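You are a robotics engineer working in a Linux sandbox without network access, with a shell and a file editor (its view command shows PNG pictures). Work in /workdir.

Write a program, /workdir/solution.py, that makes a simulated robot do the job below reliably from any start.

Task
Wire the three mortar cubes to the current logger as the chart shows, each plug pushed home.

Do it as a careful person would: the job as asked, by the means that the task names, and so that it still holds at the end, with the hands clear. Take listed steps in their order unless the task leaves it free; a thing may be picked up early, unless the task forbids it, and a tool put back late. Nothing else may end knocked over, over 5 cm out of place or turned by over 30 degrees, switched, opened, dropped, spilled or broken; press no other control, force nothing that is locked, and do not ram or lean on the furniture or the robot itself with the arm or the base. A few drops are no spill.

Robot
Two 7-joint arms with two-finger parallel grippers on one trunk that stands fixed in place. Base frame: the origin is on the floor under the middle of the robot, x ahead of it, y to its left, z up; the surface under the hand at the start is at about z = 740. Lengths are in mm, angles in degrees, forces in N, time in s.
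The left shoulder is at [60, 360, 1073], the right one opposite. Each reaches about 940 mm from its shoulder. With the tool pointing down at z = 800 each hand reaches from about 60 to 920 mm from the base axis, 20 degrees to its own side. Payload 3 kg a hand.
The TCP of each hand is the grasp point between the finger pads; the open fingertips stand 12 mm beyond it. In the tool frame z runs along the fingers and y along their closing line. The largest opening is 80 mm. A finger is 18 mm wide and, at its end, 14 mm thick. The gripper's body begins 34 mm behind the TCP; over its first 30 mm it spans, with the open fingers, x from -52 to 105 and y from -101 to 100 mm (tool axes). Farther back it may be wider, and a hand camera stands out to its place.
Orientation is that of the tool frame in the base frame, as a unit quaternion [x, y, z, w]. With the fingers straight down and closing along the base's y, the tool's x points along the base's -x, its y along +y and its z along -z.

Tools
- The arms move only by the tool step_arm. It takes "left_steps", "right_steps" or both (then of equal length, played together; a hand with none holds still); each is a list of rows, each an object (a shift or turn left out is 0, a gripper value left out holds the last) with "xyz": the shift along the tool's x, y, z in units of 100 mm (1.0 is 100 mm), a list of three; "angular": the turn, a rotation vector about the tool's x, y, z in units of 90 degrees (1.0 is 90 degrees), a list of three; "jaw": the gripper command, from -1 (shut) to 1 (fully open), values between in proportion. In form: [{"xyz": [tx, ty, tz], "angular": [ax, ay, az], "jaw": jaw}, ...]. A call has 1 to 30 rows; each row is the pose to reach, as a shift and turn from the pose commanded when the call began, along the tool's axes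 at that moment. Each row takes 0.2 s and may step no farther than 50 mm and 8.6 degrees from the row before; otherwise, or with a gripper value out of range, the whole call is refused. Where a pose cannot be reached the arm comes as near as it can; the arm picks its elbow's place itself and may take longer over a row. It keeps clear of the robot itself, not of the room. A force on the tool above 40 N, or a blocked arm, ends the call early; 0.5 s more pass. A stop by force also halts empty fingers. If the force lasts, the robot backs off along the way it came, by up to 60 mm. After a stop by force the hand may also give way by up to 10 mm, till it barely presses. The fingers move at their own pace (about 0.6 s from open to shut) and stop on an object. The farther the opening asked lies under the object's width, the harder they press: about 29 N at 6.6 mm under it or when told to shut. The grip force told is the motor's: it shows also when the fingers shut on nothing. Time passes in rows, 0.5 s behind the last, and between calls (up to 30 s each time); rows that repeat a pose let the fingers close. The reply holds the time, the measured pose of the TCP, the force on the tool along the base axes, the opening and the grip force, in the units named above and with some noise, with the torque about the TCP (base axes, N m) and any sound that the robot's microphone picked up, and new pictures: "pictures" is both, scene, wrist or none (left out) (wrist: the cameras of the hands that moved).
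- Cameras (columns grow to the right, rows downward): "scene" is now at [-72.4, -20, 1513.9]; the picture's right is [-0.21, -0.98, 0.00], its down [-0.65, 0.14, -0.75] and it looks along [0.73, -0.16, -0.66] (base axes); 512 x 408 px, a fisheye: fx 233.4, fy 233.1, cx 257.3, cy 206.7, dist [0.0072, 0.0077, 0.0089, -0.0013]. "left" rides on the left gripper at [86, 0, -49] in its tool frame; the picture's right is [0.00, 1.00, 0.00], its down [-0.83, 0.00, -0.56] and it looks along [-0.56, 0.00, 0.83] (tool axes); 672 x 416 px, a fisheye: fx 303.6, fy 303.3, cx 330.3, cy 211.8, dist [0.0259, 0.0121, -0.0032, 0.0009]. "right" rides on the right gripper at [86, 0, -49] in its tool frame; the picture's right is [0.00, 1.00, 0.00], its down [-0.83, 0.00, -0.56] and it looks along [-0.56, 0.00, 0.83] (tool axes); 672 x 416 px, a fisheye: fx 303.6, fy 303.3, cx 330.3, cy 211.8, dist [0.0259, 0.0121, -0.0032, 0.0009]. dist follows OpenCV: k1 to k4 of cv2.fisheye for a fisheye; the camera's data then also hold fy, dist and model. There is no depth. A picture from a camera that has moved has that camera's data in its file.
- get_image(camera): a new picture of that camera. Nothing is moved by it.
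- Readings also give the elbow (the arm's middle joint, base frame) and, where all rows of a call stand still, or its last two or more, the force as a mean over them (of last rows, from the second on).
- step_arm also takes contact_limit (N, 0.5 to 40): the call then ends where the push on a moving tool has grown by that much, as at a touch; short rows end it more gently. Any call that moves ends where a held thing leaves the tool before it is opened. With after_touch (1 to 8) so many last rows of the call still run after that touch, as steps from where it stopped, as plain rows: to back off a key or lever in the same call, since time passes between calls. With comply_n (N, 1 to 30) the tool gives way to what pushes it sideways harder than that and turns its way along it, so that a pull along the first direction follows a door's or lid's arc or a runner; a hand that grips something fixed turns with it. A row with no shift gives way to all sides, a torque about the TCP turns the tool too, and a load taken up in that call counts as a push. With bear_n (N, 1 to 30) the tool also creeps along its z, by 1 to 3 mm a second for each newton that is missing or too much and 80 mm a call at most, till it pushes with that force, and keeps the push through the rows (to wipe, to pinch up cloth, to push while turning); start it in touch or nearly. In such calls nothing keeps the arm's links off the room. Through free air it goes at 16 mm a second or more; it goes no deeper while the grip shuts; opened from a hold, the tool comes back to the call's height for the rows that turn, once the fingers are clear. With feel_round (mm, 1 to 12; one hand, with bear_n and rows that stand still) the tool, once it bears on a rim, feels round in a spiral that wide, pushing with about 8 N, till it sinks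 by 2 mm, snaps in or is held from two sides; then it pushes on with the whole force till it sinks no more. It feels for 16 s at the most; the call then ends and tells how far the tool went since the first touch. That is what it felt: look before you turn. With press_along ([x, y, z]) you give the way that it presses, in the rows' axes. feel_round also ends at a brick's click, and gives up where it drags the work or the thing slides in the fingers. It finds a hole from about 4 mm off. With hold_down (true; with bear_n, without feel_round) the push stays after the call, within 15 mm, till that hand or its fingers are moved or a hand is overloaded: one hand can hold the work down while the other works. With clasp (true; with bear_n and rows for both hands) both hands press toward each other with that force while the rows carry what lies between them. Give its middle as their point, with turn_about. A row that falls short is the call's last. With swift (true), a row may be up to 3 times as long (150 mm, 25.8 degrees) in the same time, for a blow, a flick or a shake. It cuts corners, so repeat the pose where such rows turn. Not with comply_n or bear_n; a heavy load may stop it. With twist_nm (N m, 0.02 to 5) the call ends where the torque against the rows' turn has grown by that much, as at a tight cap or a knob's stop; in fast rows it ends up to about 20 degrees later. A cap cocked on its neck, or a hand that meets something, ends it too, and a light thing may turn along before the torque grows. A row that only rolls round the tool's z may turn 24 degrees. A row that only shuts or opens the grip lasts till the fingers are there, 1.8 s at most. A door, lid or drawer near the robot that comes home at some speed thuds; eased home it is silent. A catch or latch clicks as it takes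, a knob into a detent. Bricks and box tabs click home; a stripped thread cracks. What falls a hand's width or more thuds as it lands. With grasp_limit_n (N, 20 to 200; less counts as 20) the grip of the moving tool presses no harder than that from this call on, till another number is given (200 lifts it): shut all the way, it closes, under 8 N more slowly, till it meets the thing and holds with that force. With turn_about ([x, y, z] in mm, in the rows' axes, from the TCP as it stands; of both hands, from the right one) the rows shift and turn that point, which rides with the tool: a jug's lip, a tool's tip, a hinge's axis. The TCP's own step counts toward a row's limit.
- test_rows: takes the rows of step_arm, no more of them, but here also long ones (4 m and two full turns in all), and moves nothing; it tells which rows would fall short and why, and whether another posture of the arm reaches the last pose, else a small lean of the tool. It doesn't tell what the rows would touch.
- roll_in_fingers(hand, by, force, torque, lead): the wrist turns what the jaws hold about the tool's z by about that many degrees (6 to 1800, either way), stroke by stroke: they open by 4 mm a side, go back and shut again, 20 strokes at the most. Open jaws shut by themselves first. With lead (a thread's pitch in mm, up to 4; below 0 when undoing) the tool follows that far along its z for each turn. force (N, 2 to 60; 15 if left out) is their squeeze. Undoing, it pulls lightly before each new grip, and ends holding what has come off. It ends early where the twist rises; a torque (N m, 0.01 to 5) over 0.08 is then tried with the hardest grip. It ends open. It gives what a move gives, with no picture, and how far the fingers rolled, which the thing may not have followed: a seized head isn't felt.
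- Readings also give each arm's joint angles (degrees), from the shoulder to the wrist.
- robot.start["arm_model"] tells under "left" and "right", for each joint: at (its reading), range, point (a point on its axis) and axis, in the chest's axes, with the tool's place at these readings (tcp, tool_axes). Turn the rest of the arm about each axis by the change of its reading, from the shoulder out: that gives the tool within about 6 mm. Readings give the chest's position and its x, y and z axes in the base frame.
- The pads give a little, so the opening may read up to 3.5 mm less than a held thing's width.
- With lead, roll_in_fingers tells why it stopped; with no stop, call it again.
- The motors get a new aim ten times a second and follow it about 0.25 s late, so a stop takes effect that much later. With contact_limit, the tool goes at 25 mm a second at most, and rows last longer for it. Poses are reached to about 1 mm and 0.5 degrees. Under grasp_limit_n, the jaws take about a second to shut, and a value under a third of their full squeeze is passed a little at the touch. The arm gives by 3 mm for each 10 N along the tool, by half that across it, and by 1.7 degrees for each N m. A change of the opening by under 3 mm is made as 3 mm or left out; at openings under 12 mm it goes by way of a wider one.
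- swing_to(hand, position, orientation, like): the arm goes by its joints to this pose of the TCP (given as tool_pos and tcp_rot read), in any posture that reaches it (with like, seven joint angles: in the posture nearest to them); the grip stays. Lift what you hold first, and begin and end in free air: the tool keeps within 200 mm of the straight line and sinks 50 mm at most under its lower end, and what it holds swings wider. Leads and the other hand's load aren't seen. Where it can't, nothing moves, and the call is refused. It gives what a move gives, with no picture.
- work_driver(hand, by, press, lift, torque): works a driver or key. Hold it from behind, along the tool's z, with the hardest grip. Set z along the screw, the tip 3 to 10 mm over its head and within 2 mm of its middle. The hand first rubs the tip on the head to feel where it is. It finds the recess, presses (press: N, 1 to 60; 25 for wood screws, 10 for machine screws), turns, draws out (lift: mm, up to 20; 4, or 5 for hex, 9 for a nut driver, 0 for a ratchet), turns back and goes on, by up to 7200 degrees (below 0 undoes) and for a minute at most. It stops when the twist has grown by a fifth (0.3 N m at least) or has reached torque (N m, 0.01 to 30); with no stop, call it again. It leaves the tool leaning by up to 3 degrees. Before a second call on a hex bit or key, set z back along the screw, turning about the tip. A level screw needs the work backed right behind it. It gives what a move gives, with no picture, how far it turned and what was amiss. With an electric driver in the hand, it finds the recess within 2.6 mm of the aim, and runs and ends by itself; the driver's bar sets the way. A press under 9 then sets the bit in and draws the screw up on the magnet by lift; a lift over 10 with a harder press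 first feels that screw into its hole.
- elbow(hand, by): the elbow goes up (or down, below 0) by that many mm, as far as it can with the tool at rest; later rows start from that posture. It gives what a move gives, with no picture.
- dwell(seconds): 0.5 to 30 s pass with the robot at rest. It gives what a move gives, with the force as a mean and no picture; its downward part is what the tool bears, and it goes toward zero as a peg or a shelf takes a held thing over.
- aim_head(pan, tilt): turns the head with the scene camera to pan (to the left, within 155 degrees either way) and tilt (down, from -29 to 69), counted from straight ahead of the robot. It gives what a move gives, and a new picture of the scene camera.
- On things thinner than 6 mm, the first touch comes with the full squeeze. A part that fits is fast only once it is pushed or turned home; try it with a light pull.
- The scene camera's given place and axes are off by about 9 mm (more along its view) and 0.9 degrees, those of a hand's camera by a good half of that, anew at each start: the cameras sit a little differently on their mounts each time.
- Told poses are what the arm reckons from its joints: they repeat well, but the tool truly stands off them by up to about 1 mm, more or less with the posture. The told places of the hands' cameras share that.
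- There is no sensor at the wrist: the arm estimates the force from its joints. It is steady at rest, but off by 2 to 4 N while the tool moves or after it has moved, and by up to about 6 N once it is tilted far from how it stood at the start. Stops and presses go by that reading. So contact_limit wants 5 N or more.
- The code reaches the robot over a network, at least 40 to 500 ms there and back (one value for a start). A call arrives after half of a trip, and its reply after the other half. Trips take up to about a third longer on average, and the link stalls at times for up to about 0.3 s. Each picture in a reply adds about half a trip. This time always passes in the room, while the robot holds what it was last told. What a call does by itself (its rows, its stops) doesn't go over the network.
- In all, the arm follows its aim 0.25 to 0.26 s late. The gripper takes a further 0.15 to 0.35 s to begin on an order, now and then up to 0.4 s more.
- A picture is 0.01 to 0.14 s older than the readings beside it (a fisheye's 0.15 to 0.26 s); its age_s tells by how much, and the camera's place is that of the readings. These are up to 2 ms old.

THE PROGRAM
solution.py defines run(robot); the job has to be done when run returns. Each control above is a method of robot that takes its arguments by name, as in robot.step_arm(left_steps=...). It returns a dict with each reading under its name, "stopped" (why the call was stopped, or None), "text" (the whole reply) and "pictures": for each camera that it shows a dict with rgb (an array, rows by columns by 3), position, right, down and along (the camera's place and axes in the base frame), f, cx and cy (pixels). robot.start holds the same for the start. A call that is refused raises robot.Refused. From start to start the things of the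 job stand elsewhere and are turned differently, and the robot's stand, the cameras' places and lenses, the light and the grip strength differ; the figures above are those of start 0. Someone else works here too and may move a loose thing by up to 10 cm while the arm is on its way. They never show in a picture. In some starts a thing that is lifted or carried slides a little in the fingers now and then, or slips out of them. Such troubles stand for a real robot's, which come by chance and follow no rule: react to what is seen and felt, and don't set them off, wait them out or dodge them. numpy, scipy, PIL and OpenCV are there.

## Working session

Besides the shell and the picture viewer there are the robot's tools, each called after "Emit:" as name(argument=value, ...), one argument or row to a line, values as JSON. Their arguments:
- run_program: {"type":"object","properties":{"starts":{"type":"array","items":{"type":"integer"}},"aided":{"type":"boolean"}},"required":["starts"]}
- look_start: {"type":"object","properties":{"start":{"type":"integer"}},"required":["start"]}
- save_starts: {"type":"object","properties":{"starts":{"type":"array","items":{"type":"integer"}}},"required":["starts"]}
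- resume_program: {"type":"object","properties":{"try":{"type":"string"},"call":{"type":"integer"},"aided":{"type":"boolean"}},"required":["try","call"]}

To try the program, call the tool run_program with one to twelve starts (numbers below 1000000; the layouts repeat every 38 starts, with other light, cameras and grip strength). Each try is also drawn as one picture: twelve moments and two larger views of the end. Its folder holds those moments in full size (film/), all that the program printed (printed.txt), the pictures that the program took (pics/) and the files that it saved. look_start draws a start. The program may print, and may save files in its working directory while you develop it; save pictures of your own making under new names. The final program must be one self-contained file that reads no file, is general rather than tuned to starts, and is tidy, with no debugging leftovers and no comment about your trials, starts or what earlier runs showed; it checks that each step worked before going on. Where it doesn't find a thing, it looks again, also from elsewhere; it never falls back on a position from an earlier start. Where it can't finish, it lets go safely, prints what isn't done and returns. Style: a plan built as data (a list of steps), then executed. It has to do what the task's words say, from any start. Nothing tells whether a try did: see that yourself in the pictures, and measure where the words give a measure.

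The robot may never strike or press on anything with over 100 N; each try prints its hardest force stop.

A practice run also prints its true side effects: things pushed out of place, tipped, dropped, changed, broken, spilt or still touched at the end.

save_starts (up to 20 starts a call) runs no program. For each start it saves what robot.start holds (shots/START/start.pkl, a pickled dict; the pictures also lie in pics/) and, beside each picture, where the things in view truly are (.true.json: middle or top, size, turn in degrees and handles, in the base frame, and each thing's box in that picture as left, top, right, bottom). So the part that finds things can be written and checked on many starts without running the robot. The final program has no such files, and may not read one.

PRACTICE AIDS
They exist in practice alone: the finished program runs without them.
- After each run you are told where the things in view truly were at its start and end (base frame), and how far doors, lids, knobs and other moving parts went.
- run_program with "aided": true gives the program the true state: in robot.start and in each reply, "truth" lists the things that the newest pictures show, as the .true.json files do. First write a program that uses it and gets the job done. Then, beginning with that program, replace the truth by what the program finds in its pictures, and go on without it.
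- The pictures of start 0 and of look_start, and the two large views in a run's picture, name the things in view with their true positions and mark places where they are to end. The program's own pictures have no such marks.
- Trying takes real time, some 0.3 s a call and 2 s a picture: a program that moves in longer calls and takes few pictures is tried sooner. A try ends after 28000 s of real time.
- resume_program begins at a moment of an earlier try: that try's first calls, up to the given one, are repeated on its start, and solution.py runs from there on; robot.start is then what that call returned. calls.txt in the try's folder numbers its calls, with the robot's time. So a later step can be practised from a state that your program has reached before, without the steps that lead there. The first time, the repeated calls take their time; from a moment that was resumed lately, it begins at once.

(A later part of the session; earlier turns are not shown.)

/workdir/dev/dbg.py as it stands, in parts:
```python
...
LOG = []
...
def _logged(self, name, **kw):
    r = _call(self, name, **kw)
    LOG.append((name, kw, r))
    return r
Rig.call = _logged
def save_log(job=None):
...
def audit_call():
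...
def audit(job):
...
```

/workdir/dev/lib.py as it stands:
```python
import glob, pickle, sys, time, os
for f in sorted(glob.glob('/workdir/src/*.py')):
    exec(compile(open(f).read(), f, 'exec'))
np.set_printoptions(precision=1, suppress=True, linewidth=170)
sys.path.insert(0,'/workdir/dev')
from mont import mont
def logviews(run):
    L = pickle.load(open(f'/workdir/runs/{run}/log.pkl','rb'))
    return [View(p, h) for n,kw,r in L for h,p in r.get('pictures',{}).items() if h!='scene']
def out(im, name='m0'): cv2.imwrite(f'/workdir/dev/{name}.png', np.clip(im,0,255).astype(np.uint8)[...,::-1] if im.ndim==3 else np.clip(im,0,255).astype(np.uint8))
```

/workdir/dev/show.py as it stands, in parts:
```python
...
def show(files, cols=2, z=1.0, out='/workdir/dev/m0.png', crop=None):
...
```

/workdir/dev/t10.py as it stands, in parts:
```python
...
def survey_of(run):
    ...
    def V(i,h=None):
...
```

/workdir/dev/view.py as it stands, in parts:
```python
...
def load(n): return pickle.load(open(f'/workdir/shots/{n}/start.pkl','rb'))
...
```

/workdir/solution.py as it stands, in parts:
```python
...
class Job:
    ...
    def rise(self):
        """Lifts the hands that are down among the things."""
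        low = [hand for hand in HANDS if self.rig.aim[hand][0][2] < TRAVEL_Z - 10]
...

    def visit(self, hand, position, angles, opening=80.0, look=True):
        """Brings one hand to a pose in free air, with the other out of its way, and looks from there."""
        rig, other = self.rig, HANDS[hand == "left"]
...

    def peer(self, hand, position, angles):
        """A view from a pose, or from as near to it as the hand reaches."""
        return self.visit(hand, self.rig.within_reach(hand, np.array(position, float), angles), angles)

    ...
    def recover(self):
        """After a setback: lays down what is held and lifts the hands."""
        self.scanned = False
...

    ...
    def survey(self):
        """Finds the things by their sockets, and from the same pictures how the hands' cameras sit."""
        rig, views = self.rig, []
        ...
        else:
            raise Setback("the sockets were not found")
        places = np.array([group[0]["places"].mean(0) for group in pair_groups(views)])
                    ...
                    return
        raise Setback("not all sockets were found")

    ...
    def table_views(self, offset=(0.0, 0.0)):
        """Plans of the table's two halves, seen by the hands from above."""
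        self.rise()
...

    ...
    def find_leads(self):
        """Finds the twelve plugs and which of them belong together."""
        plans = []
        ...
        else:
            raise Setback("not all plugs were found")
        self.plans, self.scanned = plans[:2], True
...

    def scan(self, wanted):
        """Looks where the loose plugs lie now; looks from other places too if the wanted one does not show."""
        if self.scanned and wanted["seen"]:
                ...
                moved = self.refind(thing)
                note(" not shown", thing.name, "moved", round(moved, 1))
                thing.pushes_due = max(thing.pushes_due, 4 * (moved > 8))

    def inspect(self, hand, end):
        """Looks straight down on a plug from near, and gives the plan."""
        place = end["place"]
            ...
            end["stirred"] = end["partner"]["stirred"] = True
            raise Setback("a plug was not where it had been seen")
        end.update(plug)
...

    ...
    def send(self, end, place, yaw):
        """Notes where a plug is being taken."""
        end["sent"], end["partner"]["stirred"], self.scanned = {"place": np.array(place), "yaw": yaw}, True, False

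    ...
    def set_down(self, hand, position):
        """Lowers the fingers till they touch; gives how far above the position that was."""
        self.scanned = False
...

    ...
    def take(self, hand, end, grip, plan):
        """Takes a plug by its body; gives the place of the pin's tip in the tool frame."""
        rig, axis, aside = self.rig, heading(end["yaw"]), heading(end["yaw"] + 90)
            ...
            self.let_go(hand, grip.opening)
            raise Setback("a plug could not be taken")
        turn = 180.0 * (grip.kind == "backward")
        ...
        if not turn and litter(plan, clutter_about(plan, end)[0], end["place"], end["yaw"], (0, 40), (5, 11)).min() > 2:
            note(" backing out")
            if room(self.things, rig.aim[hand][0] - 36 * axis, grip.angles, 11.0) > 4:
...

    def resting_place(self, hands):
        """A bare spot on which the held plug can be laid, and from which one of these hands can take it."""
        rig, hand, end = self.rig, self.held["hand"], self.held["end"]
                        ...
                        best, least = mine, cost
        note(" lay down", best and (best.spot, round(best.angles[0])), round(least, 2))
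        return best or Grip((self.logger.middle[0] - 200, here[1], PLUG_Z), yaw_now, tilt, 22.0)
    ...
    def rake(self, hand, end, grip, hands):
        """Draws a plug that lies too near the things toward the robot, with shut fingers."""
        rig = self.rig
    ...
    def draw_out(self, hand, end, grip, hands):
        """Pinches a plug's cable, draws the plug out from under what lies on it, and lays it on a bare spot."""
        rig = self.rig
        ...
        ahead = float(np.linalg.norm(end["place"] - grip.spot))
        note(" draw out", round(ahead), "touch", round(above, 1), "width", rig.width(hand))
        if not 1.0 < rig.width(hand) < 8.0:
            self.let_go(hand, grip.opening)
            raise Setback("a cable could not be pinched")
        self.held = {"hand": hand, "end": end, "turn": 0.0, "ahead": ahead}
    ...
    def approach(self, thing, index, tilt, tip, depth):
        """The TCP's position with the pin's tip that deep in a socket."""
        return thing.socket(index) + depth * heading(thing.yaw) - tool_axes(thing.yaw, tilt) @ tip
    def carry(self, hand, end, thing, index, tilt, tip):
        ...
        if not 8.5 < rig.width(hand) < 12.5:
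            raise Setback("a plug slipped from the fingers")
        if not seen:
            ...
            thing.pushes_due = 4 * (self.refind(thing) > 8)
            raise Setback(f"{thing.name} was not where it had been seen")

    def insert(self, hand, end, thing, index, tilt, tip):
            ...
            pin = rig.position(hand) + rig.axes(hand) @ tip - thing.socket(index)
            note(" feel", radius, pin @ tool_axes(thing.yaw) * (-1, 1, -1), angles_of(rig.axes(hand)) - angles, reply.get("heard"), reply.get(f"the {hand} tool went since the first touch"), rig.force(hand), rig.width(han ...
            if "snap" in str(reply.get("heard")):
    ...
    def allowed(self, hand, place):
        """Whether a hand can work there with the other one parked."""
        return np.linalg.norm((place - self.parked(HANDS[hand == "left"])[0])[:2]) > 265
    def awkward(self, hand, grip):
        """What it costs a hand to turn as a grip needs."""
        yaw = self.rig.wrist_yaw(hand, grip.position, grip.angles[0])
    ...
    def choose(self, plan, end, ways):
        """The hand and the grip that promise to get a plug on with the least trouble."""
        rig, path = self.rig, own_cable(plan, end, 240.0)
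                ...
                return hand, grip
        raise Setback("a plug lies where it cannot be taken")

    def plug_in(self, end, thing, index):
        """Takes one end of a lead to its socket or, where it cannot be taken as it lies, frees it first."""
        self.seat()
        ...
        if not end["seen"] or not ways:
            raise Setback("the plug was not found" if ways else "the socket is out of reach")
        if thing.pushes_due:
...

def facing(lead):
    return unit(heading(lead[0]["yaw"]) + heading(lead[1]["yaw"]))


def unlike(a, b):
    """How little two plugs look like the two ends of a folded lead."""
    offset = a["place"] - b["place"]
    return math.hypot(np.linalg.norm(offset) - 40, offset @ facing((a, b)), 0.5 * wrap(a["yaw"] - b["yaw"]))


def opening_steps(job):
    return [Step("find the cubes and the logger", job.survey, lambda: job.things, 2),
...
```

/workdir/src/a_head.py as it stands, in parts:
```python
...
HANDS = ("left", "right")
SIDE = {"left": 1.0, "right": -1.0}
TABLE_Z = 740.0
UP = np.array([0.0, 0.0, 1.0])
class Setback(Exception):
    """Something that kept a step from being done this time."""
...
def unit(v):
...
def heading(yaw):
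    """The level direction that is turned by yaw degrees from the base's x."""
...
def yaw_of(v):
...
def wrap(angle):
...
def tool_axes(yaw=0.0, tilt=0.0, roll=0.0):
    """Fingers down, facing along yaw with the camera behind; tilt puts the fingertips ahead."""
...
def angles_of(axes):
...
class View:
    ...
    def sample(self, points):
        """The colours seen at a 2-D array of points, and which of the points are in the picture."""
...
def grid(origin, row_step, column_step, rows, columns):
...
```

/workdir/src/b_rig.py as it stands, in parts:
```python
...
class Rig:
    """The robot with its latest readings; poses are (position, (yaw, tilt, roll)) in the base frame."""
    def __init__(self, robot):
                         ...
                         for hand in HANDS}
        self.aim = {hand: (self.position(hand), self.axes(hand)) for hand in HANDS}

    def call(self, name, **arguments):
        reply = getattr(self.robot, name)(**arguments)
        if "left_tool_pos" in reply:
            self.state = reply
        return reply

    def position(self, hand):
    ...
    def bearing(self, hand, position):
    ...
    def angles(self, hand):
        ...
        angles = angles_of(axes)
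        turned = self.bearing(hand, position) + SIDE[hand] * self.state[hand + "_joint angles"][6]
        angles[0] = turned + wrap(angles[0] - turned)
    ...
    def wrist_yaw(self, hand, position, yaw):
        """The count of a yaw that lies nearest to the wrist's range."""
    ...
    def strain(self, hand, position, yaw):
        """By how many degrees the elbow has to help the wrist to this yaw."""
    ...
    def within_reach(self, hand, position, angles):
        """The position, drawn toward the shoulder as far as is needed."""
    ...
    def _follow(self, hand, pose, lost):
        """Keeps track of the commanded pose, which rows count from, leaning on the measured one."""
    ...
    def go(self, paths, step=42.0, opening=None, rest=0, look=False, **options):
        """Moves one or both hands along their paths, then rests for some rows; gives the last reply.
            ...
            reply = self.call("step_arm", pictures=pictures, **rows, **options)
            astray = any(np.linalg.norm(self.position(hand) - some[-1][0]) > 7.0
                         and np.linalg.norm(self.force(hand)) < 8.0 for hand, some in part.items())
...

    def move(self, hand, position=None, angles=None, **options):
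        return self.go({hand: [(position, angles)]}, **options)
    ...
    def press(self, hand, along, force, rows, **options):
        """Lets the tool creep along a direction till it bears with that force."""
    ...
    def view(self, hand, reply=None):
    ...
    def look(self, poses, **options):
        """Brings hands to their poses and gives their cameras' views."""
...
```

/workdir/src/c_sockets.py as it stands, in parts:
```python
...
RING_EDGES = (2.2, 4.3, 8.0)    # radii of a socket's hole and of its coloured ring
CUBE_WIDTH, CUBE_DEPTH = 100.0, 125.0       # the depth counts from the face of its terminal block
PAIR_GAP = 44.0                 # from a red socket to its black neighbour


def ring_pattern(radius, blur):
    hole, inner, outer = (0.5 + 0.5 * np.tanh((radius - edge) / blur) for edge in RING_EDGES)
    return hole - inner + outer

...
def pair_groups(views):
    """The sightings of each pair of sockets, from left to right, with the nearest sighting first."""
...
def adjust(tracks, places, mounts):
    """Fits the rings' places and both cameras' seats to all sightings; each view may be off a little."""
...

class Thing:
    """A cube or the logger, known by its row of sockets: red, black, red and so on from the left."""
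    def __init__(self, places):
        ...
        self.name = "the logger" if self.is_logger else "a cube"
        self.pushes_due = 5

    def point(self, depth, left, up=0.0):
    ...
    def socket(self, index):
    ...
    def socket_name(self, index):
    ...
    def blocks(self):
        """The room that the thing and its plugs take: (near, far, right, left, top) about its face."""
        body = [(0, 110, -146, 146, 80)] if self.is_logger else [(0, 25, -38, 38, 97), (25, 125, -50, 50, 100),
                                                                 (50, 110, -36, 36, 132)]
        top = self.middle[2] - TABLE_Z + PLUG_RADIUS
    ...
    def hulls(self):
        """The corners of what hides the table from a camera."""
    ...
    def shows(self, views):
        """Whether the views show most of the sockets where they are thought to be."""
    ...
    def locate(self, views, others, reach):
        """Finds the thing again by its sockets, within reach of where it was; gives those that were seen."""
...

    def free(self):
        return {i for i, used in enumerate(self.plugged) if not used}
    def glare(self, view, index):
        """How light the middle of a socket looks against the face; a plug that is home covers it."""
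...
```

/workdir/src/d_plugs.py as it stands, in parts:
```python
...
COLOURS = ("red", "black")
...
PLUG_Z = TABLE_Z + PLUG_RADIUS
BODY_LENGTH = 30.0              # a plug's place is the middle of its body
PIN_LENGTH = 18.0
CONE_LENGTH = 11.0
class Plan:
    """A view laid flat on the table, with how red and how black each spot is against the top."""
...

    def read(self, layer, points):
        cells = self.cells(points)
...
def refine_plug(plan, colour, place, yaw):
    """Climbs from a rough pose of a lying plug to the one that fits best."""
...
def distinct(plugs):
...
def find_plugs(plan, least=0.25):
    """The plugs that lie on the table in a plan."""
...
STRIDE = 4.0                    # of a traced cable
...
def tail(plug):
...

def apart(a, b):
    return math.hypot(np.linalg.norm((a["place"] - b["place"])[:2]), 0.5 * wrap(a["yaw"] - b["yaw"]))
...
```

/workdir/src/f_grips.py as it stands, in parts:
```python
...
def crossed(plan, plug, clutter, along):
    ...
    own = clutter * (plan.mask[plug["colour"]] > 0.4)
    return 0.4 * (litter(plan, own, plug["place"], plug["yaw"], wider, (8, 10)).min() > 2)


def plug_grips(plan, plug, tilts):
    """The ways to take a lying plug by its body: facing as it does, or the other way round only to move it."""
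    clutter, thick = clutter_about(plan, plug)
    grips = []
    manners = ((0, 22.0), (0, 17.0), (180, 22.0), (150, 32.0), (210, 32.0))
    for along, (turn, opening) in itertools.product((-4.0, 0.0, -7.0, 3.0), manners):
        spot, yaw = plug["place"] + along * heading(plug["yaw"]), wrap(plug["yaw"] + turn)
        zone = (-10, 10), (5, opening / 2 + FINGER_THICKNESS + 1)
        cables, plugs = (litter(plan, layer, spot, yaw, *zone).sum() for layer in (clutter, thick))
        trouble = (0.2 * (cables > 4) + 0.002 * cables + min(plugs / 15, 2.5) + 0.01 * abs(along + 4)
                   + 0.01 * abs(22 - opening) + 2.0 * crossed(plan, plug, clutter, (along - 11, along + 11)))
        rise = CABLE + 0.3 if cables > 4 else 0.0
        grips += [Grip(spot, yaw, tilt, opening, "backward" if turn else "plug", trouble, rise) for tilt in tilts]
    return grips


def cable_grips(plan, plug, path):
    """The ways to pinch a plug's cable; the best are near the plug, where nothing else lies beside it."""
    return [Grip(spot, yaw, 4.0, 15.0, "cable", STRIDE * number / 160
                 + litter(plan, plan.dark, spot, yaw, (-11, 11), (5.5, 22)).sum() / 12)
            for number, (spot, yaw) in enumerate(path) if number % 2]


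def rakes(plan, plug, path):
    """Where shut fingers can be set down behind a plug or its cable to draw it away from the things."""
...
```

View /workdir/dev/m0.png

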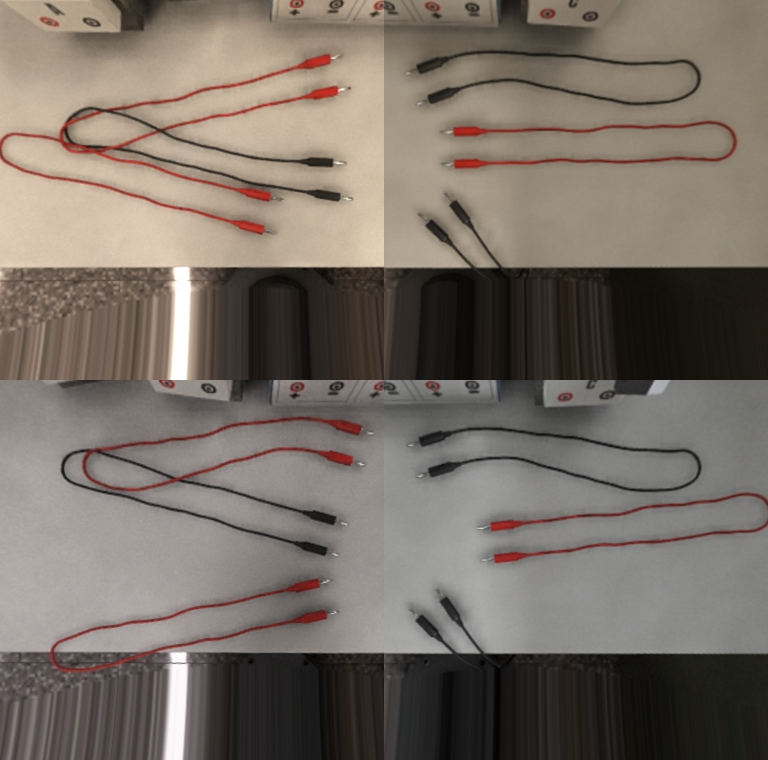

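```bash
cd /workdir/dev; cat > t15.py <<'E'
from t10 import *
LABEL=(55.0,0.0,40.0); LABEL_HALF=18.0
def fit_label(view, place, yaws, reach, cell):
    span = np.arange(-LABEL_HALF - 5, LABEL_HALF + 5.1, cell)
    radius = np.maximum(*np.abs(np.meshgrid(span, span))).astype(np.float32)
    template, band = np.tanh(LABEL_HALF - radius), (radius > LABEL_HALF - 4.5).astype(np.float32)
    size, half, fits = len(span) + 2 * int(reach / cell), len(span) // 2, []
    for yaw in yaws:
        ahead, left = cell * heading(yaw), cell * heading(yaw + 90)
        points = grid(place - (size // 2) * (ahead + left), ahead, left, size, size)
        colours, seen = view.sample(points)
        score = cv2.matchTemplate(np.ascontiguousarray(colours[..., 1]), template, cv2.TM_CCOEFF_NORMED, mask=band)
        score = np.nan_to_num(score, posinf=0.0) * seen[half:-half, half:-half]
        row, column = np.unravel_index(np.argmax(score), score.shape)
        fits.append((float(score[row, column]), points[row + half, column + half], yaw))
    return max(fits, key=lambda fit: fit[0])
def find_label(view,t,reach):
    q,p,y=fit_label(view,t.point(*LABEL),t.yaw+np.arange(-42,43,7.),reach,46/30)
    return fit_label(view,p,y+np.arange(-6,6.1,1),3,0.5)
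if __name__=='__main__':
  for s in (0,1,2,5,7,10):
    run=f'010_start{s}'; L,V,T=survey_of(run)
    for i,(n,kw,r) in enumerate(L[:70]):
        if len(r.get('pictures',{}))==1 and i>9:
            h=list(r['pictures'])[0]
            if r[h+'_gripper_width']<70 or abs(angles_of(Rotation.from_quat(r[h+'_tcp_rot']).as_matrix())[1]-5)>1: continue
            v=V(i+1)
            t=min(T,key=lambda t:abs(t.middle[1]-v.position[1]))
            seen=t.locate([v],[o for o in T if o is not t],135)
            if t.is_logger or len(seen)<2: continue
            t0=time.process_time(); q,p,y=find_label(v,t,45); dt=time.process_time()-t0
            d=p-t.middle
            print(s,i+1,round(q,2),round(d@heading(t.yaw),1),round(d@heading(t.yaw+90),1),round(y-t.yaw,1),round(t.yaw,1),round(dt,2))
E
python3 t15.py
```

```text
0 18 0.79 54.5 0.5 0.0 -0.3 0.1
0 27 0.83 55.0 0.0 0.0 0.5 0.1
0 41 0.7 55.5 0.5 0.0 -0.2 0.1
1 26 0.71 55.5 0.0 0.0 -0.7 0.1
1 34 0.85 54.5 0.0 -1.0 2.8 0.1
1 41 0.74 54.5 -0.0 0.0 0.2 0.09
1 48 0.87 54.0 -0.0 0.0 0.1 0.09
2 18 0.75 55.0 -0.0 0.0 0.4 0.11
2 27 0.8 55.5 0.0 0.0 0.4 0.1
2 42 0.75 54.5 0.0 1.0 0.3 0.11
5 20 0.69 57.1 0.3 -4.0 -0.1 0.1
5 29 0.83 56.0 -0.0 0.0 0.1 0.09
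5 49 0.79 55.5 -0.0 0.0 -0.0 0.1
7 18 0.83 54.5 0.0 0.0 0.2 0.1
7 27 0.74 55.0 0.0 0.0 -2.4 0.1
7 42 0.74 56.0 0.0 -1.0 -0.0 0.09
7 48 0.68 55.5 -0.0 0.0 -0.1 0.09
10 20 0.78 55.5 0.0 0.0 4.9 0.11
10 36 0.73 56.5 0.5 0.0 -0.3 0.1
10 44 0.75 56.0 -0.0 0.0 0.3 0.1
10 52 0.76 55.5 0.5 0.0 -0.9 0.09
10 57 0.77 56.0 0.5 0.0 -0.8 0.11
```

```bash
cd /workdir/dev; cat > t16.py <<'E'
from t15 import *
for s in (0,1,2,5,7,10):
    run=f'010_start{s}'; L,V,T=survey_of(run); o=[]
    for i,(n,kw,r) in enumerate(L[:70]):
        if len(r.get('pictures',{}))==1 and i>9:
            h=list(r['pictures'])[0]
            if r[h+'_gripper_width']<70 or abs(angles_of(Rotation.from_quat(r[h+'_tcp_rot']).as_matrix())[1]-5)>1: continue
            v=V(i+1)
            t=min(T,key=lambda t:abs(t.middle[1]-v.position[1]))
            seen=t.locate([v],[o for o in T if o is not t],135)
            if t.is_logger or len(seen)<2: continue
            import copy
            qs=[]
            for d in ((-75,0),(75,0),(0,-170 if t.middle[1]<0 else 0),(-60,60),(-60,-60),(50,-70 if t.middle[1]<0 else 0)):
                if d[1]==0 and abs(d[0])<70: continue
                c=copy.copy(t); c.middle=t.middle+(*d,0); qs.append(find_label(v,c,45)[0])
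            o.append(round(max(qs),2))
    print(s,o)
L,V,T=survey_of('010_start0')
for i in range(255,300):
    r=L[i-1][2]
    if 'right' in r.get('pictures',{}):
        v=V(i,'r'); t=T[3]; t.middle=np.array([711,-285,800.]); t.yaw=0
        q,p,y=find_label(v,t,60); print(i,r['right_tool_pos'],r['right_gripper_width'],round(q,2),p-55*heading(y),y)
E
python3 t16.py
```

```text
0 [0.54, 0.57, 0.59]
1 [0.56, 0.56, 0.56, 0.56]
2 [0.57, 0.58, 0.56]
5 [0.59, 0.57, 0.57]
7 [0.58, 0.58, 0.57, 0.57]
10 [0.6, 0.6, 0.59, 0.57, 0.57]
256 [591.2, -237.6, 999.5] 79.6 0.75 [ 687.5 -263.5  840. ] -19.0
259 [605.4, -7.7, 905.6] 79.6 0.73 [ 692.2 -265.4  840. ] -21.0
260 [606.5, -269.2, 904.3] 79.6 0.81 [ 689.1 -263.6  840. ] -19.0
266 [592.0, -244.1, 904.3] 80.0 0.81 [ 702.6 -265.5  840. ] -19.0
272 [601.2, -12.0, 905.8] 80.0 0.75 [ 703.6 -264.2  840. ] -20.0
278 [604.2, -244.9, 904.9] 80.0 0.83 [ 700. -265.  840.] -19.0
284 [605.2, -6.4, 904.9] 80.0 0.74 [ 704.5 -264.6  840. ] -20.0
285 [592.9, -233.5, 999.6] 80.0 0.76 [ 701.4 -264.4  840. ] -19.0
287 [493.7, -118.6, 904.3] 80.0 -0.0 [ 640.5 -248.3  840. ] -48.0
```

```bash
cd /workdir/dev; python3 - <<'E'
s=open('t15.py').read()
a=s.index('def fit_label'); b=s.index('def find_label')
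s=s[:a]+'''def fit_label(view, place, yaws, reach, cell):
    span = np.arange(-LABEL_HALF - 4, LABEL_HALF + 4.1, cell)
    edge = np.outer(np.sign(LABEL_HALF - span) * (span > LABEL_HALF - 4.1), np.abs(span) < LABEL_HALF - 2)
    edge = np.where(edge != 0, edge - edge[edge != 0].mean(), 0)
    edges = [np.rot90(edge / edge[edge > 0].sum(), turn).astype(np.float32) for turn in range(4)]
    size, fits = len(span) + 2 * int(reach / cell), []
    for yaw in yaws:
        ahead, left = cell * heading(yaw), cell * heading(yaw + 90)
        points = grid(place - (size // 2) * (ahead + left), ahead, left, size, size)
        colours, seen = view.sample(points)
        steps = np.array([cv2.filter2D(np.log(colours[..., 1] + 8), -1, edge) for edge in edges])
        score = (0.5 * steps.min(0) + 0.5 * steps.clip(max=0.6).mean(0)) * seen * (steps.min(0) > 0)
        best = np.unravel_index(np.argmax(score), score.shape)
        fits.append((float(score[best]), points[best], yaw))
    return max(fits, key=lambda fit: fit[0])
'''+s[b:].replace('reach,46/30','reach,44/30').replace(',3,0.5)',',5,0.5)')
s=s.replace('''        best = np.unravel''','''        m=len(span)//2; score[:m]=score[-m:]=0; score[:,:m]=score[:,-m:]=0
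        best = np.unravel''')
open('t15.py','w').write(s)
E
python3 t15.py | awk '{printf "%s | ", $0} END {print ""}'; python3 t16.py
```

```text
0 18 0.22 54.5 0.0 -1.0 -0.3 0.15 | 0 27 0.22 55.0 -0.0 -1.0 0.5 0.13 | 0 41 0.14 37.0 -2.2 23.0 -0.2 0.14 | 1 26 0.17 56.0 0.0 0.0 -0.7 0.15 | 1 34 0.26 55.0 -0.0 -1.0 2.8 0.14 | 1 41 0.19 55.0 -0.0 0.0 0.2 0.16 | 1 48 0.28 54.5 -0.0 0.0 0.1 0.16 | 2 18 0.18 55.5 -0.0 -1.0 0.4 0.17 | 2 27 0.23 41.8 0.0 1.0 0.4 0.16 | 2 42 0.19 55.0 0.0 1.0 0.3 0.15 | 5 20 0.32 57.0 0.5 -4.0 -0.1 0.16 | 5 29 0.25 56.0 -0.0 0.0 0.1 0.16 | 5 49 0.19 55.5 -0.0 0.0 -0.0 0.16 | 7 18 0.25 55.0 -0.0 0.0 0.2 0.16 | 7 27 0.18 55.5 0.0 0.0 -2.4 0.15 | 7 42 0.18 56.0 0.0 -2.0 -0.0 0.16 | 7 48 0.17 37.2 -2.7 25.0 -0.1 0.15 | 10 20 0.19 56.0 -0.0 0.0 4.9 0.16 | 10 36 0.17 56.5 0.5 1.0 -0.3 0.16 | 10 44 0.24 41.8 -0.0 1.0 0.3 0.16 | 10 52 0.2 55.5 0.0 1.0 -0.9 0.16 | 10 57 0.19 55.5 -0.0 0.0 -0.8 0.16 | 
0 [0.25, 0.25, 0.33]
1 [0.23, 0.23, 0.25, 0.23]
2 [0.27, 0.25, 0.32]
5 [0.21, 0.24, 0.23]
7 [0.22, 0.32, 0.22, 0.27]
10 [0.22, 0.23, 0.3, 0.2, 0.19]
256 [591.2, -237.6, 999.5] 79.6 0.26 [ 675.1 -259.5  840. ] -19.0
259 [605.4, -7.7, 905.6] 79.6 0.16 [ 693.  -265.8  840. ] -20.0
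260 [606.5, -269.2, 904.3] 79.6 0.22 [ 689.4 -262.9  840. ] -20.0
266 [592.0, -244.1, 904.3] 80.0 0.2 [ 704.1 -263.   840. ] -22.0
272 [601.2, -12.0, 905.8] 80.0 0.18 [ 704.  -264.6  840. ] -19.0
278 [604.2, -244.9, 904.9] 80.0 0.23 [ 701.1 -262.5  840. ] -22.0
284 [605.2, -6.4, 904.9] 80.0 0.17 [ 704.3 -266.5  840. ] -17.0
285 [592.9, -233.5, 999.6] 80.0 0.25 [ 688.8 -260.5  840. ] -19.0
287 [493.7, -118.6, 904.3] 80.0 0.0 [ 577.1 -248.1  840. ] -48.0
```

```bash
cd /workdir; mkdir -p old && cp -r src old/src_010 && python3 - <<'E'
def sub(path, old, new, count=1):
    s=open(path).read()
    assert old in s, (path, old[:60])
    open(path,'w').write(s.replace(old,new,count))
def between(path, a, b, new):
    s=open(path).read(); i=s.index(a); j=s.index(b,i) if b else len(s)
    open(path,'w').write(s[:i]+new+s[j:])

# ---- rig
p='src/b_rig.py'
sub(p,'''        self.aim = {hand: (self.position(hand), self.axes(hand)) for hand in HANDS}
''','''        self.aim = {hand: (self.position(hand), self.axes(hand)) for hand in HANDS}
        self.snaps = 0
''')
sub(p,'''            self.state = reply
        return reply''','''            self.state = reply
        self.snaps += "snap" in str(reply.get("heard"))
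        return reply''')
between(p,'            astray = any(','    def move(','''            short = "out of reach" in reply["text"]
            ended = reply["stopped"] or short and any(np.linalg.norm(self.position(hand) - some[-1][0]) > 7.0
                                                      for hand, some in part.items())
            for hand, some in part.items():
                self._follow(hand, some[-1], lost=reply["stopped"] or short or "bear_n" in options)
            if ended and not (reply["stopped"] and options):
                raise Setback(reply["stopped"] or "a place was out of reach")
            if ended:
                break
        return reply

    def swing(self, hand, position, angles):
        """Goes through free air by the joints, which puts the elbow into the arm's upright plane."""
        first, axes = -SIDE[hand] * self.bearing(hand, position), tool_axes(*angles)
        like = [first, 0.0, 0.0, 120.0, 0.0, 60.0, first + SIDE[hand] * self.wrist_yaw(hand, position, angles[0])]
        try:
            reply = self.call("swing_to", hand=hand, position=[float(value) for value in position],
                              orientation=Rotation.from_matrix(axes).as_quat().tolist(), like=like)
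            self._follow(hand, (np.array(position, float), axes), lost=reply["stopped"])
        except self.robot.Refused as refusal:
            note(" swing refused", hand, position, refusal)
            self.move(hand, position, angles)

    def haul(self, hand, position, angles=None, limit=5.0):
        """Moves slowly, ready to stop; goes on after a passing tug, and gives False where it is held again."""
        stops = []
        while self.move(hand, position, angles, step=18.0, contact_limit=limit)["stopped"]:
            here = self.position(hand)
            note("  tug", here, self.force(hand), "to", np.array(position), "call", len(LOG))
            if len(stops) > 8 or sum(np.linalg.norm(here - stop) < 15.0 for stop in stops) > 1:
                return False
            stops.append(here)
        return True

''')

# ---- sockets
p='src/c_sockets.py'
sub(p,'''CUBE_WIDTH, CUBE_DEPTH = 100.0, 125.0       # the depth counts from the face of its terminal block
''','')
sub(p,'''

def ring_pattern(''','''LABEL = (55.0, 0.0, 40.0)       # of the white label on a cube: behind, left of and above the middle of its sockets
LABEL_HALF = 18.0


def ring_pattern(''')
sub(p,'''class Thing:''','''def fit_label(view, place, yaws, reach, cell):
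    """The best fit of a cube's square label near a place: its quality, middle and yaw."""
    span = np.arange(-LABEL_HALF - 5, LABEL_HALF + 5.1, cell)
    radius = np.maximum(*np.abs(np.meshgrid(span, span))).astype(np.float32)
    template, border = np.tanh(LABEL_HALF - radius), (radius > LABEL_HALF - 4.5).astype(np.float32)
    size, half, fits = len(span) + 2 * int(reach / cell), len(span) // 2, []
    for yaw in yaws:
        ahead, left = cell * heading(yaw), cell * heading(yaw + 90)
        points = grid(place - (size // 2) * (ahead + left), ahead, left, size, size)
        colours, seen = view.sample(points)
        score = cv2.matchTemplate(np.ascontiguousarray(colours[..., 1]), template, cv2.TM_CCOEFF_NORMED, mask=border)
        score = np.nan_to_num(score, posinf=0.0) * seen[half:-half, half:-half]
        row, column = np.unravel_index(np.argmax(score), score.shape)
        fits.append((float(score[row, column]), points[row + half, column + half], yaw))
    return max(fits, key=lambda fit: fit[0])


class Thing:''')
sub(p,'''        self.pushes_due = 5
''','''        self.backed = False         # whether it has been pushed against the rail
''')
sub(p,'''        body = [(0, 110, -146, 146, 80)] if self.is_logger else [(0, 25, -38, 38, 97), (25, 125, -50, 50, 100),
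                                                                 (50, 110, -36, 36, 132)]''','''        cube = [(0, 25, -41, 41, 95), (25, 125, -50, 50, 100), (60, 100, -36, 36, 130)]
        body = [(0, 120, -144, 144, 80)] if self.is_logger else cube''')
sub(p,'''    def free(self):''','''    def square_up(self, view, anchor=None):
        """Takes a cube's turn from the label on its top, about the socket that was seen; gives whether it showed."""
        _, place, yaw = fit_label(view, self.point(*LABEL), self.yaw + np.arange(-42, 43, 7.0), 40, 46 / 30)
        quality, place, yaw = fit_label(view, place, yaw + np.arange(-6, 7.0), 3, 0.5)
        pivot, (depth, left, up) = place, LABEL
        if anchor is not None:
            pivot, depth, left, up = self.socket(anchor), 0.0, self.offsets[anchor], 0.0
            quality *= abs(np.linalg.norm(place - pivot) - np.linalg.norm(self.point(*LABEL) - pivot)) < 4
            yaw = yaw_of(place - pivot) + math.degrees(math.atan2(left, LABEL[0]))
        note("  label", self.name, round(quality, 2), round(yaw, 1), "was", round(self.yaw, 1))
        if quality > 0.62:
            self.yaw = yaw
            self.middle = self.middle + pivot - self.point(depth, left, up)
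        return quality > 0.62

    def free(self):''')
E
cat > src/g_job.py <<'E'


# ---------------------------------------------------------------- the bench

TRAVEL_Z = 905.0                # fingertips pass over everything at this height of the TCP
VIEW_Z = 1000.0
OPEN = 80.0
AJAR = 22.0                     # an opening that lets go of a plug and spares its neighbours


class Bench:
    """What is known of the things and the leads, and how the hands get about to look at them."""

    def __init__(self, robot):
        self.rig = Rig(robot)
        self.things, self.cubes, self.logger = [], [], None
        self.leads, self.ends, self.links = [], [], []
        self.plans, self.edge, self.scanned = [], None, False

    # ---- getting about

    def parked(self, hand):
        return np.array([390.0, 400.0 * SIDE[hand], 1060.0])

    def rise(self):
        """Lifts the hands that are down among the things."""
        low = [hand for hand in HANDS if self.rig.aim[hand][0][2] < TRAVEL_Z - 10]
        if low:
            self.rig.go({hand: [((*self.rig.aim[hand][0][:2], TRAVEL_Z), None)] for hand in low})

    def swing(self, hand, position, angles):
        """Takes a hand to a place high over the bench."""
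        here = self.rig.aim[hand][0]
        if here[2] < VIEW_Z - 50:
            self.rig.move(hand, (*here[:2], VIEW_Z - 40))
        self.rig.swing(hand, position, angles)

    def park(self, hand):
        if np.linalg.norm(self.rig.aim[hand][0] - self.parked(hand)) > 20:
            self.swing(hand, self.parked(hand), (0, 0, 0))

    def visit(self, hand, position, angles, opening=OPEN, look=True):
        """Brings one hand to a pose in free air, with the other out of its way, and looks from there."""
        rig = self.rig
        self.rise()
        self.park(HANDS[hand == "left"])
        angles = (rig.wrist_yaw(hand, position, angles[0]), *angles[1:])
        if np.linalg.norm(rig.aim[hand][0] - self.parked(hand)) < 20 or abs(rig.state[hand + "_joint angles"][2]) > 25:
            self.swing(hand, rig.within_reach(hand, np.array([*position[:2], VIEW_Z - 30]), angles), angles)
        path = [((*position[:2], max(position[2], TRAVEL_Z)), angles)] + [(position, None)] * int(position[2] < TRAVEL_Z)
        reply = rig.go({hand: path}, opening=opening, look=look)
        return rig.view(hand, reply) if look else None

    def peer(self, hand, position, angles):
        """A view from a pose, or from as near to it as the hand reaches."""
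        return self.visit(hand, self.rig.within_reach(hand, np.array(position, float), angles), angles)

    def nearest_hand(self, position):
        return min(HANDS, key=lambda hand: np.linalg.norm(position - self.rig.shoulder[hand]))

    def allowed(self, hand, place):
        """Whether a hand can work there with the other one parked."""
        return np.linalg.norm((place - self.parked(HANDS[hand == "left"]))[:2]) > 265

    def withdraw(self):
        self.rise()
        for hand in HANDS:
            self.park(hand)

    # ---- finding the sockets

    def others(self, thing):
        return [other for other in self.things if other is not thing]

    def survey(self):
        """Finds the things by their sockets, and from the same pictures how the hands' cameras sit."""
        rig, views = self.rig, []
        for hand in HANDS:
            self.swing(hand, np.array([480.0, 160.0 * SIDE[hand], 980.0]), (0, 25, 0))
        for x in (480.0, 600.0, 400.0):
            views += rig.look({hand: ((x, 160 * SIDE[hand], 980), (0, 25, 0)) for hand in HANDS})
            if len(pair_groups(views)) >= 4:
                break
        else:
            raise Setback("the sockets were not found")
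        places = np.array([group[0]["places"].mean(0) for group in pair_groups(views)])
        front = np.array([np.median(places[:, 0]), (places[:, 1].min() + places[:, 1].max()) / 2 - 60, TABLE_Z])
        stations = [((120, 40, 150, 0, 0, 0), (120, -260, 150, 0, 0, 0)),
                    ((140, 290, 150, 0, 0, 0), (120, -40, 150, 0, 0, 0)),
                    ((160, 300, 145, -35, 15, 0), (140, -150, 145, 35, 15, 0)),
                    ((140, 180, 150, 35, 0, 0), (140, -180, 150, -35, 0, 0)),
                    ((170, 200, 160, 0, 20, -20), (160, -160, 160, 0, 20, 20))]
        for aside in (0.0, 50.0, -50.0):
            for station in stations:
                views += rig.look({hand: (front + (-back, left + aside, up), angles)
                                   for hand, (back, left, up, *angles) in zip(HANDS, station)})
            groups = [group for group in pair_groups(views) if len(group) > 1]
            if len(groups) >= 6:
                groups = sorted(sorted(groups, key=len)[-6:], key=lambda group: -group[0]["places"][0, 1])
                tracks = [[pair["rings"][k] for pair in group] for group in groups for k in (0, 1)]
                places, rig.mount = adjust(tracks, [g[0]["places"][k] for g in groups for k in (0, 1)], rig.mount)
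                low = places[:, 2] < (places[:, 2].min() + places[:, 2].max()) / 2
                if low.sum() == 6:
                    self.logger = Thing(places[low])
                    self.cubes = [Thing(pair) for pair in places[~low].reshape(3, 2, 3)]
                    self.things = [self.logger] + self.cubes
                    note("things", [(thing.middle, round(thing.yaw, 1)) for thing in self.things])
                    return
        raise Setback("not all sockets were found")

    def refind(self, thing):
        """Looks where a thing stands now, from other places too."""
        wanted, views, before = thing.free(), [], thing.middle
        middle = np.mean([thing.socket(i) for i in wanted], 0) if wanted else thing.middle
        for number, (back, left) in enumerate(((95, 0), (140, 50), (140, -50), (210, 0))):
            views.append(self.peer(self.nearest_hand(middle), (middle[0] - back, middle[1] + left, TRAVEL_Z + 10), (0, 5, 0)))
            seen = wanted & thing.locate(views, self.others(thing), 135.0)
            found = len(seen) >= min(len(wanted), 4 if number < 2 else 2)
            if found and (thing.is_logger or len(seen) == 2 or thing.square_up(views[-1], min(seen, default=None))):
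                thing.backed &= bool(thing.middle[0] > before[0] - 3)
                note(" refound", thing.name, thing.middle, round(thing.yaw, 1), "moved", thing.middle - before, "looks", number + 1)
                return
        raise Setback(f"{thing.name} was not found again")

    def read_chart(self):
        c = self.logger.middle
        self.peer("left", (c[0] - 40, c[1] + 20, 1020), (0, 45, 0))
        for cube, name in zip(self.cubes, "ABC"):
            cube.name = "cube " + name
        self.links = [(self.cubes[0], 1), (self.cubes[1], 2), (self.cubes[2], 0)]

    # ---- finding the leads

    def flatten(self, view, low, high, cell=1.0):
        return Plan(view, low, high, [hull for thing in self.things for hull in thing.hulls()], cell)

    def table_views(self, offset=(0.0, 0.0)):
        """Plans of the table's two halves, seen by the hands from above."""
        rig, (x, y, _), angles = self.rig, self.logger.middle, (0, -18, 0)
        self.rise()
        places = {hand: rig.within_reach(hand, np.array([x - 120 + offset[0], y + 160 * SIDE[hand] + offset[1], VIEW_Z]), angles)
                  for hand in HANDS}
        for hand in sorted(HANDS, key=lambda hand: rig.aim[hand][0][2]):
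            self.swing(hand, places[hand], angles)
        views = rig.look({hand: (places[hand], angles) for hand in HANDS}, opening=OPEN)
        audit_call()
        return [self.flatten(view, (x - 390, view.position[1] - 330), (x + 40, view.position[1] + 330)) for view in views]

    def sighted(self, plans):
        plugs = [dict(plug, score=plug["score"] - 0.0003 * np.linalg.norm((plug["place"] - plan.view.position)[:2]))
                 for plan in plans for plug in find_plugs(plan)]
        return distinct(plugs)

    def find_leads(self):
        """Finds the twelve plugs and which of them belong together."""
        plans = []
        for offset in ((0, 0), (40, 60), (40, -60), (-70, 0)):
            plans += self.table_views(offset)
            plugs = self.sighted(plans)
            sets = [[plug for plug in plugs if plug["colour"] == colour][:6] for colour in COLOURS]
            if all(len(some) == 6 and some[-1]["score"] > 0.4 for some in sets):
                break
        else:
            raise Setback("not all plugs were found")
        self.plans, self.scanned = plans[:2], True
        self.edge = max(plan.front_edge() for plan in self.plans)
        note("edge", self.edge)
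        for some in sets:
            self.leads += min(pairings(some), key=lambda pairs: sum(unlike(a, b) for a, b in pairs))
        for lead in self.leads:
            for end, partner in (lead, lead[::-1]):
                end.update(partner=partner, socket=None, home=False, seen=True, stirred=False, sent=None, tries=[])
                self.ends.append(end)
        audit(self)

    def scan(self, wanted):
        """Looks where the loose plugs lie now; looks from other places too if the wanted one does not show."""
        if self.scanned and wanted["seen"]:
            return
        loose, plans = [end for end in self.ends if end["socket"] is None], []
        for offset in ((0, 0), (40, 70), (40, -70), (-80, 0)):
            plans += self.table_views(offset)
            found = follow(loose, self.sighted(plans))
            if any(end is wanted and plug for end, plug in zip(loose, found)):
                break
        for end, plug in zip(loose, found):
            end["seen"] = plug is not None
            if plug:
                end.update(plug, stirred=False, sent=None, tries=end["tries"] if apart(end, plug) < 15 else [])
        self.plans, self.scanned = plans[:2], True
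        audit(self)
        for thing in self.things:
            if thing.free() and not thing.shows([plan.view for plan in plans]):
                note(" not shown", thing.name)
                self.refind(thing)

    def inspect(self, hand, end):
        """Looks straight down on a plug from near, and gives the plan."""
        place = end["place"]
        view = self.peer(hand, (place[0] + 72, place[1], TRAVEL_Z), (0, -14, 0))
        plan = self.flatten(view, place[:2] - (170, 280), place[:2] + (140, 280), 0.7)
        plug = refine_plug(plan, end["colour"], place, end["yaw"])
        note(" inspect", round(plug["score"], 2), "off", plug["place"] - place, round(wrap(plug["yaw"] - end["yaw"]), 1))
        if plug["score"] < 0.3:
            end["stirred"] = end["partner"]["stirred"] = True
            raise Setback("a plug was not where it had been seen")
        end.update(plug)
        return plan


# ---------------------------------------------------------------- the job

TILTS = (10.0, 16.0, 22.0)      # with which a plug is taken and plugged in; more tilt reaches farther
EFFORT = {"plug": 0.0, "rake": 0.8, "move": 0.9, "cable": 1.2}      # of the ways to get at a plug
GENTLE, FIRM, SHOVES = 12.0, 20.0, (25.0, 33.0)     # pushes on a plug


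class Job(Bench):
    """The handling of the leads."""

    def __init__(self, robot):
        super().__init__(robot)
        self.held = None

    def recover(self):
        """After a setback: lays down what is held and lifts the hands."""
        self.scanned = False
        try:
            if self.held:
                self.lay_down(HANDS)
        finally:
            if self.held:
                self.let_go(self.held["hand"])
        self.rise()

    # ---- taking plugs and laying them down

    def send(self, end, place, yaw):
        """Notes where a plug is being taken."""
        end["sent"], end["partner"]["stirred"], self.scanned = {"place": np.array(place), "yaw": yaw}, True, False

    def hover(self, hand, grip, look=False):
        return self.visit(hand, grip.position + 60 * UP, grip.angles, grip.opening, look)

    def set_down(self, hand, position):
        """Lowers the fingers till they touch; gives how far above the position that was."""
        self.scanned = False
        self.rig.move(hand, position + 17 * UP, step=16)
        self.rig.move(hand, position - 4 * UP, step=2.0, contact_limit=5)
        return self.rig.position(hand)[2] - position[2]

    def let_go(self, hand, opening=AJAR):
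        self.held = None
        self.rig.shift(hand, 0.8 * UP)
        self.rig.move(hand, opening=opening, rest=3)
        self.rig.shift(hand, 50 * UP, step=15)

    def hold(self, hand, end, grip):
        ahead = float(np.linalg.norm(end["place"] - grip.spot)) * (grip.kind == "cable")
        self.held = {"hand": hand, "end": end, "grip": grip, "ahead": ahead,
                     "turn": 0.0 if ahead else wrap(end["yaw"] - grip.angles[0])}
        self.send(end, end["place"], end["yaw"])

    def bring(self, position, angles=None):
        """Carries what is held; where its cable is caught, puts it back where it was taken."""
        rig, hand, end, grip = self.rig, self.held["hand"], self.held["end"], self.held["grip"]
        if not rig.haul(hand, position, angles):
            self.send(end, end["place"], end["yaw"])
            end["tries"].append((grip.kind, grip.spot))
            back = (rig.wrist_yaw(hand, grip.position, grip.angles[0]), *grip.angles[1:])
            if rig.haul(hand, (*grip.position[:2], rig.aim[hand][0][2]), back, limit=9.0):
                self.set_down(hand, grip.position + 4 * UP)
            self.let_go(hand, 36.0)
            raise Setback("a cable was caught")

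    def take(self, hand, end, grip, plan):
        """Takes a plug by its body; gives the place of the pin's tip in the tool frame."""
        rig, axis, aside = self.rig, heading(end["yaw"]), heading(end["yaw"] + 90)
        near = self.flatten(self.hover(hand, grip, look=True), end["place"][:2] - 70, end["place"][:2] + 70, 0.5)
        again = refine_plug(near, end["colour"], end["place"], end["yaw"])
        note(" hover", round(again["score"], 2), (again["place"] - end["place"]) @ tool_axes(end["yaw"]), round(wrap(again["yaw"] - end["yaw"]), 1))
        if again["score"] < 0.0:
            end["stirred"] = end["partner"]["stirred"] = True
            raise Setback("a plug was not where it had been seen")
        position = grip.position + np.clip((again["place"] - end["place"]) @ aside, -5, 5) * (again["score"] > 0.5) * aside
        above = self.set_down(hand, position)
        table = above if abs(above) < 2.2 else 0.5
        if above < 6.0:
            rig.move(hand, position + max(table + grip.rise, above + 0.3) * UP, step=4)
            rig.move(hand, opening=0.0, rest=4)
        note(" touch", round(above, 1), "rise", grip.rise, "opening", grip.opening, "width", rig.width(hand))
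        if not 9.0 < rig.width(hand) < 11.7:
            end["stirred"] = True
            end["tries"] += [("plug", grip.spot), ("move", grip.spot)]
            self.let_go(hand, grip.opening)
            raise Setback("a plug could not be taken")
        self.hold(hand, end, grip)
        self.held["weak"] = grip.rise > 0 or above > 2.2
        tip = end["place"] + (BODY_LENGTH / 2 + PIN_LENGTH) * axis + (table - 0.3) * UP
        tip = (tip - rig.position(hand)) @ tool_axes(*grip.angles) * (1, 0, 1)
        covered = litter(plan, clutter_about(plan, end)[0], end["place"], end["yaw"], (0, 40), (5, 11)).min() > 2
        if covered and room(self.things, rig.aim[hand][0] - 36 * axis, grip.angles, 11.0) > 4:
            note(" backing out")
            self.bring(rig.aim[hand][0] + 5 * UP - 36 * axis)
        return tip

    def awkward(self, hand, grip):
        """What it costs a hand to turn as a grip needs."""
        yaw = self.rig.wrist_yaw(hand, grip.position, grip.angles[0])
        return abs(yaw) / 900 + self.rig.strain(hand, grip.position, yaw) / 100

    def resting_place(self, hands):
        """A bare spot on which the held plug can be laid, and from which one of these hands can take it."""
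        rig, hand, end = self.rig, self.held["hand"], self.held["end"]
        ahead, (yaw_now, tilt, _) = self.held["ahead"], rig.angles(hand)
        here = rig.position(hand) + ahead * heading(yaw_now)
        best, least = None, math.inf
        spots = itertools.product(np.arange(self.edge + 65, self.logger.middle[0] - 90, 20.0),
                                  self.logger.middle[1] + np.arange(-340, 341, 20.0), (-60, -30, 0, 30, 60))
        for x, y, turn in spots:
            place, yaw = np.array([x, y, PLUG_Z]), yaw_now + turn
            cost = np.linalg.norm((place - here)[:2]) / 100 + abs(turn) / 90
            if cost < least and np.linalg.norm(place - end["partner"]["place"]) < 480:
                mine = Grip(place - ahead * heading(yaw), yaw, tilt, AJAR)
                next_one = Grip(place, yaw + self.held["turn"], TILTS[0], AJAR)
                cost += abs(rig.wrist_yaw(hand, place, yaw) - yaw) + rig.strain(hand, place, yaw) / 10
                cost += max(self.edge + 30 - (place - max(ahead + 30, 100) * heading(next_one.angles[0]))[0], 0) / 20
                takers = [other for other in hands if next_one.spare_reach(rig, other) > 15 and self.allowed(other, place)]
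                if cost < least and takers and mine.spare_reach(rig, hand) > 0 and self.allowed(hand, mine.spot):
                    cost += min(self.awkward(other, next_one) for other in takers)
                    cost += 40 * (1 - bare_share(self.plans, place, next_one.angles[0]))
                    if cost < least and min(mine.room(self.things), next_one.room(self.things)) > 12:
                        best, least = mine, cost
        note(" lay down", best and (best.spot, round(best.angles[0])), round(least, 2))
        return best or self.held["grip"]

    def lay_down(self, hands):
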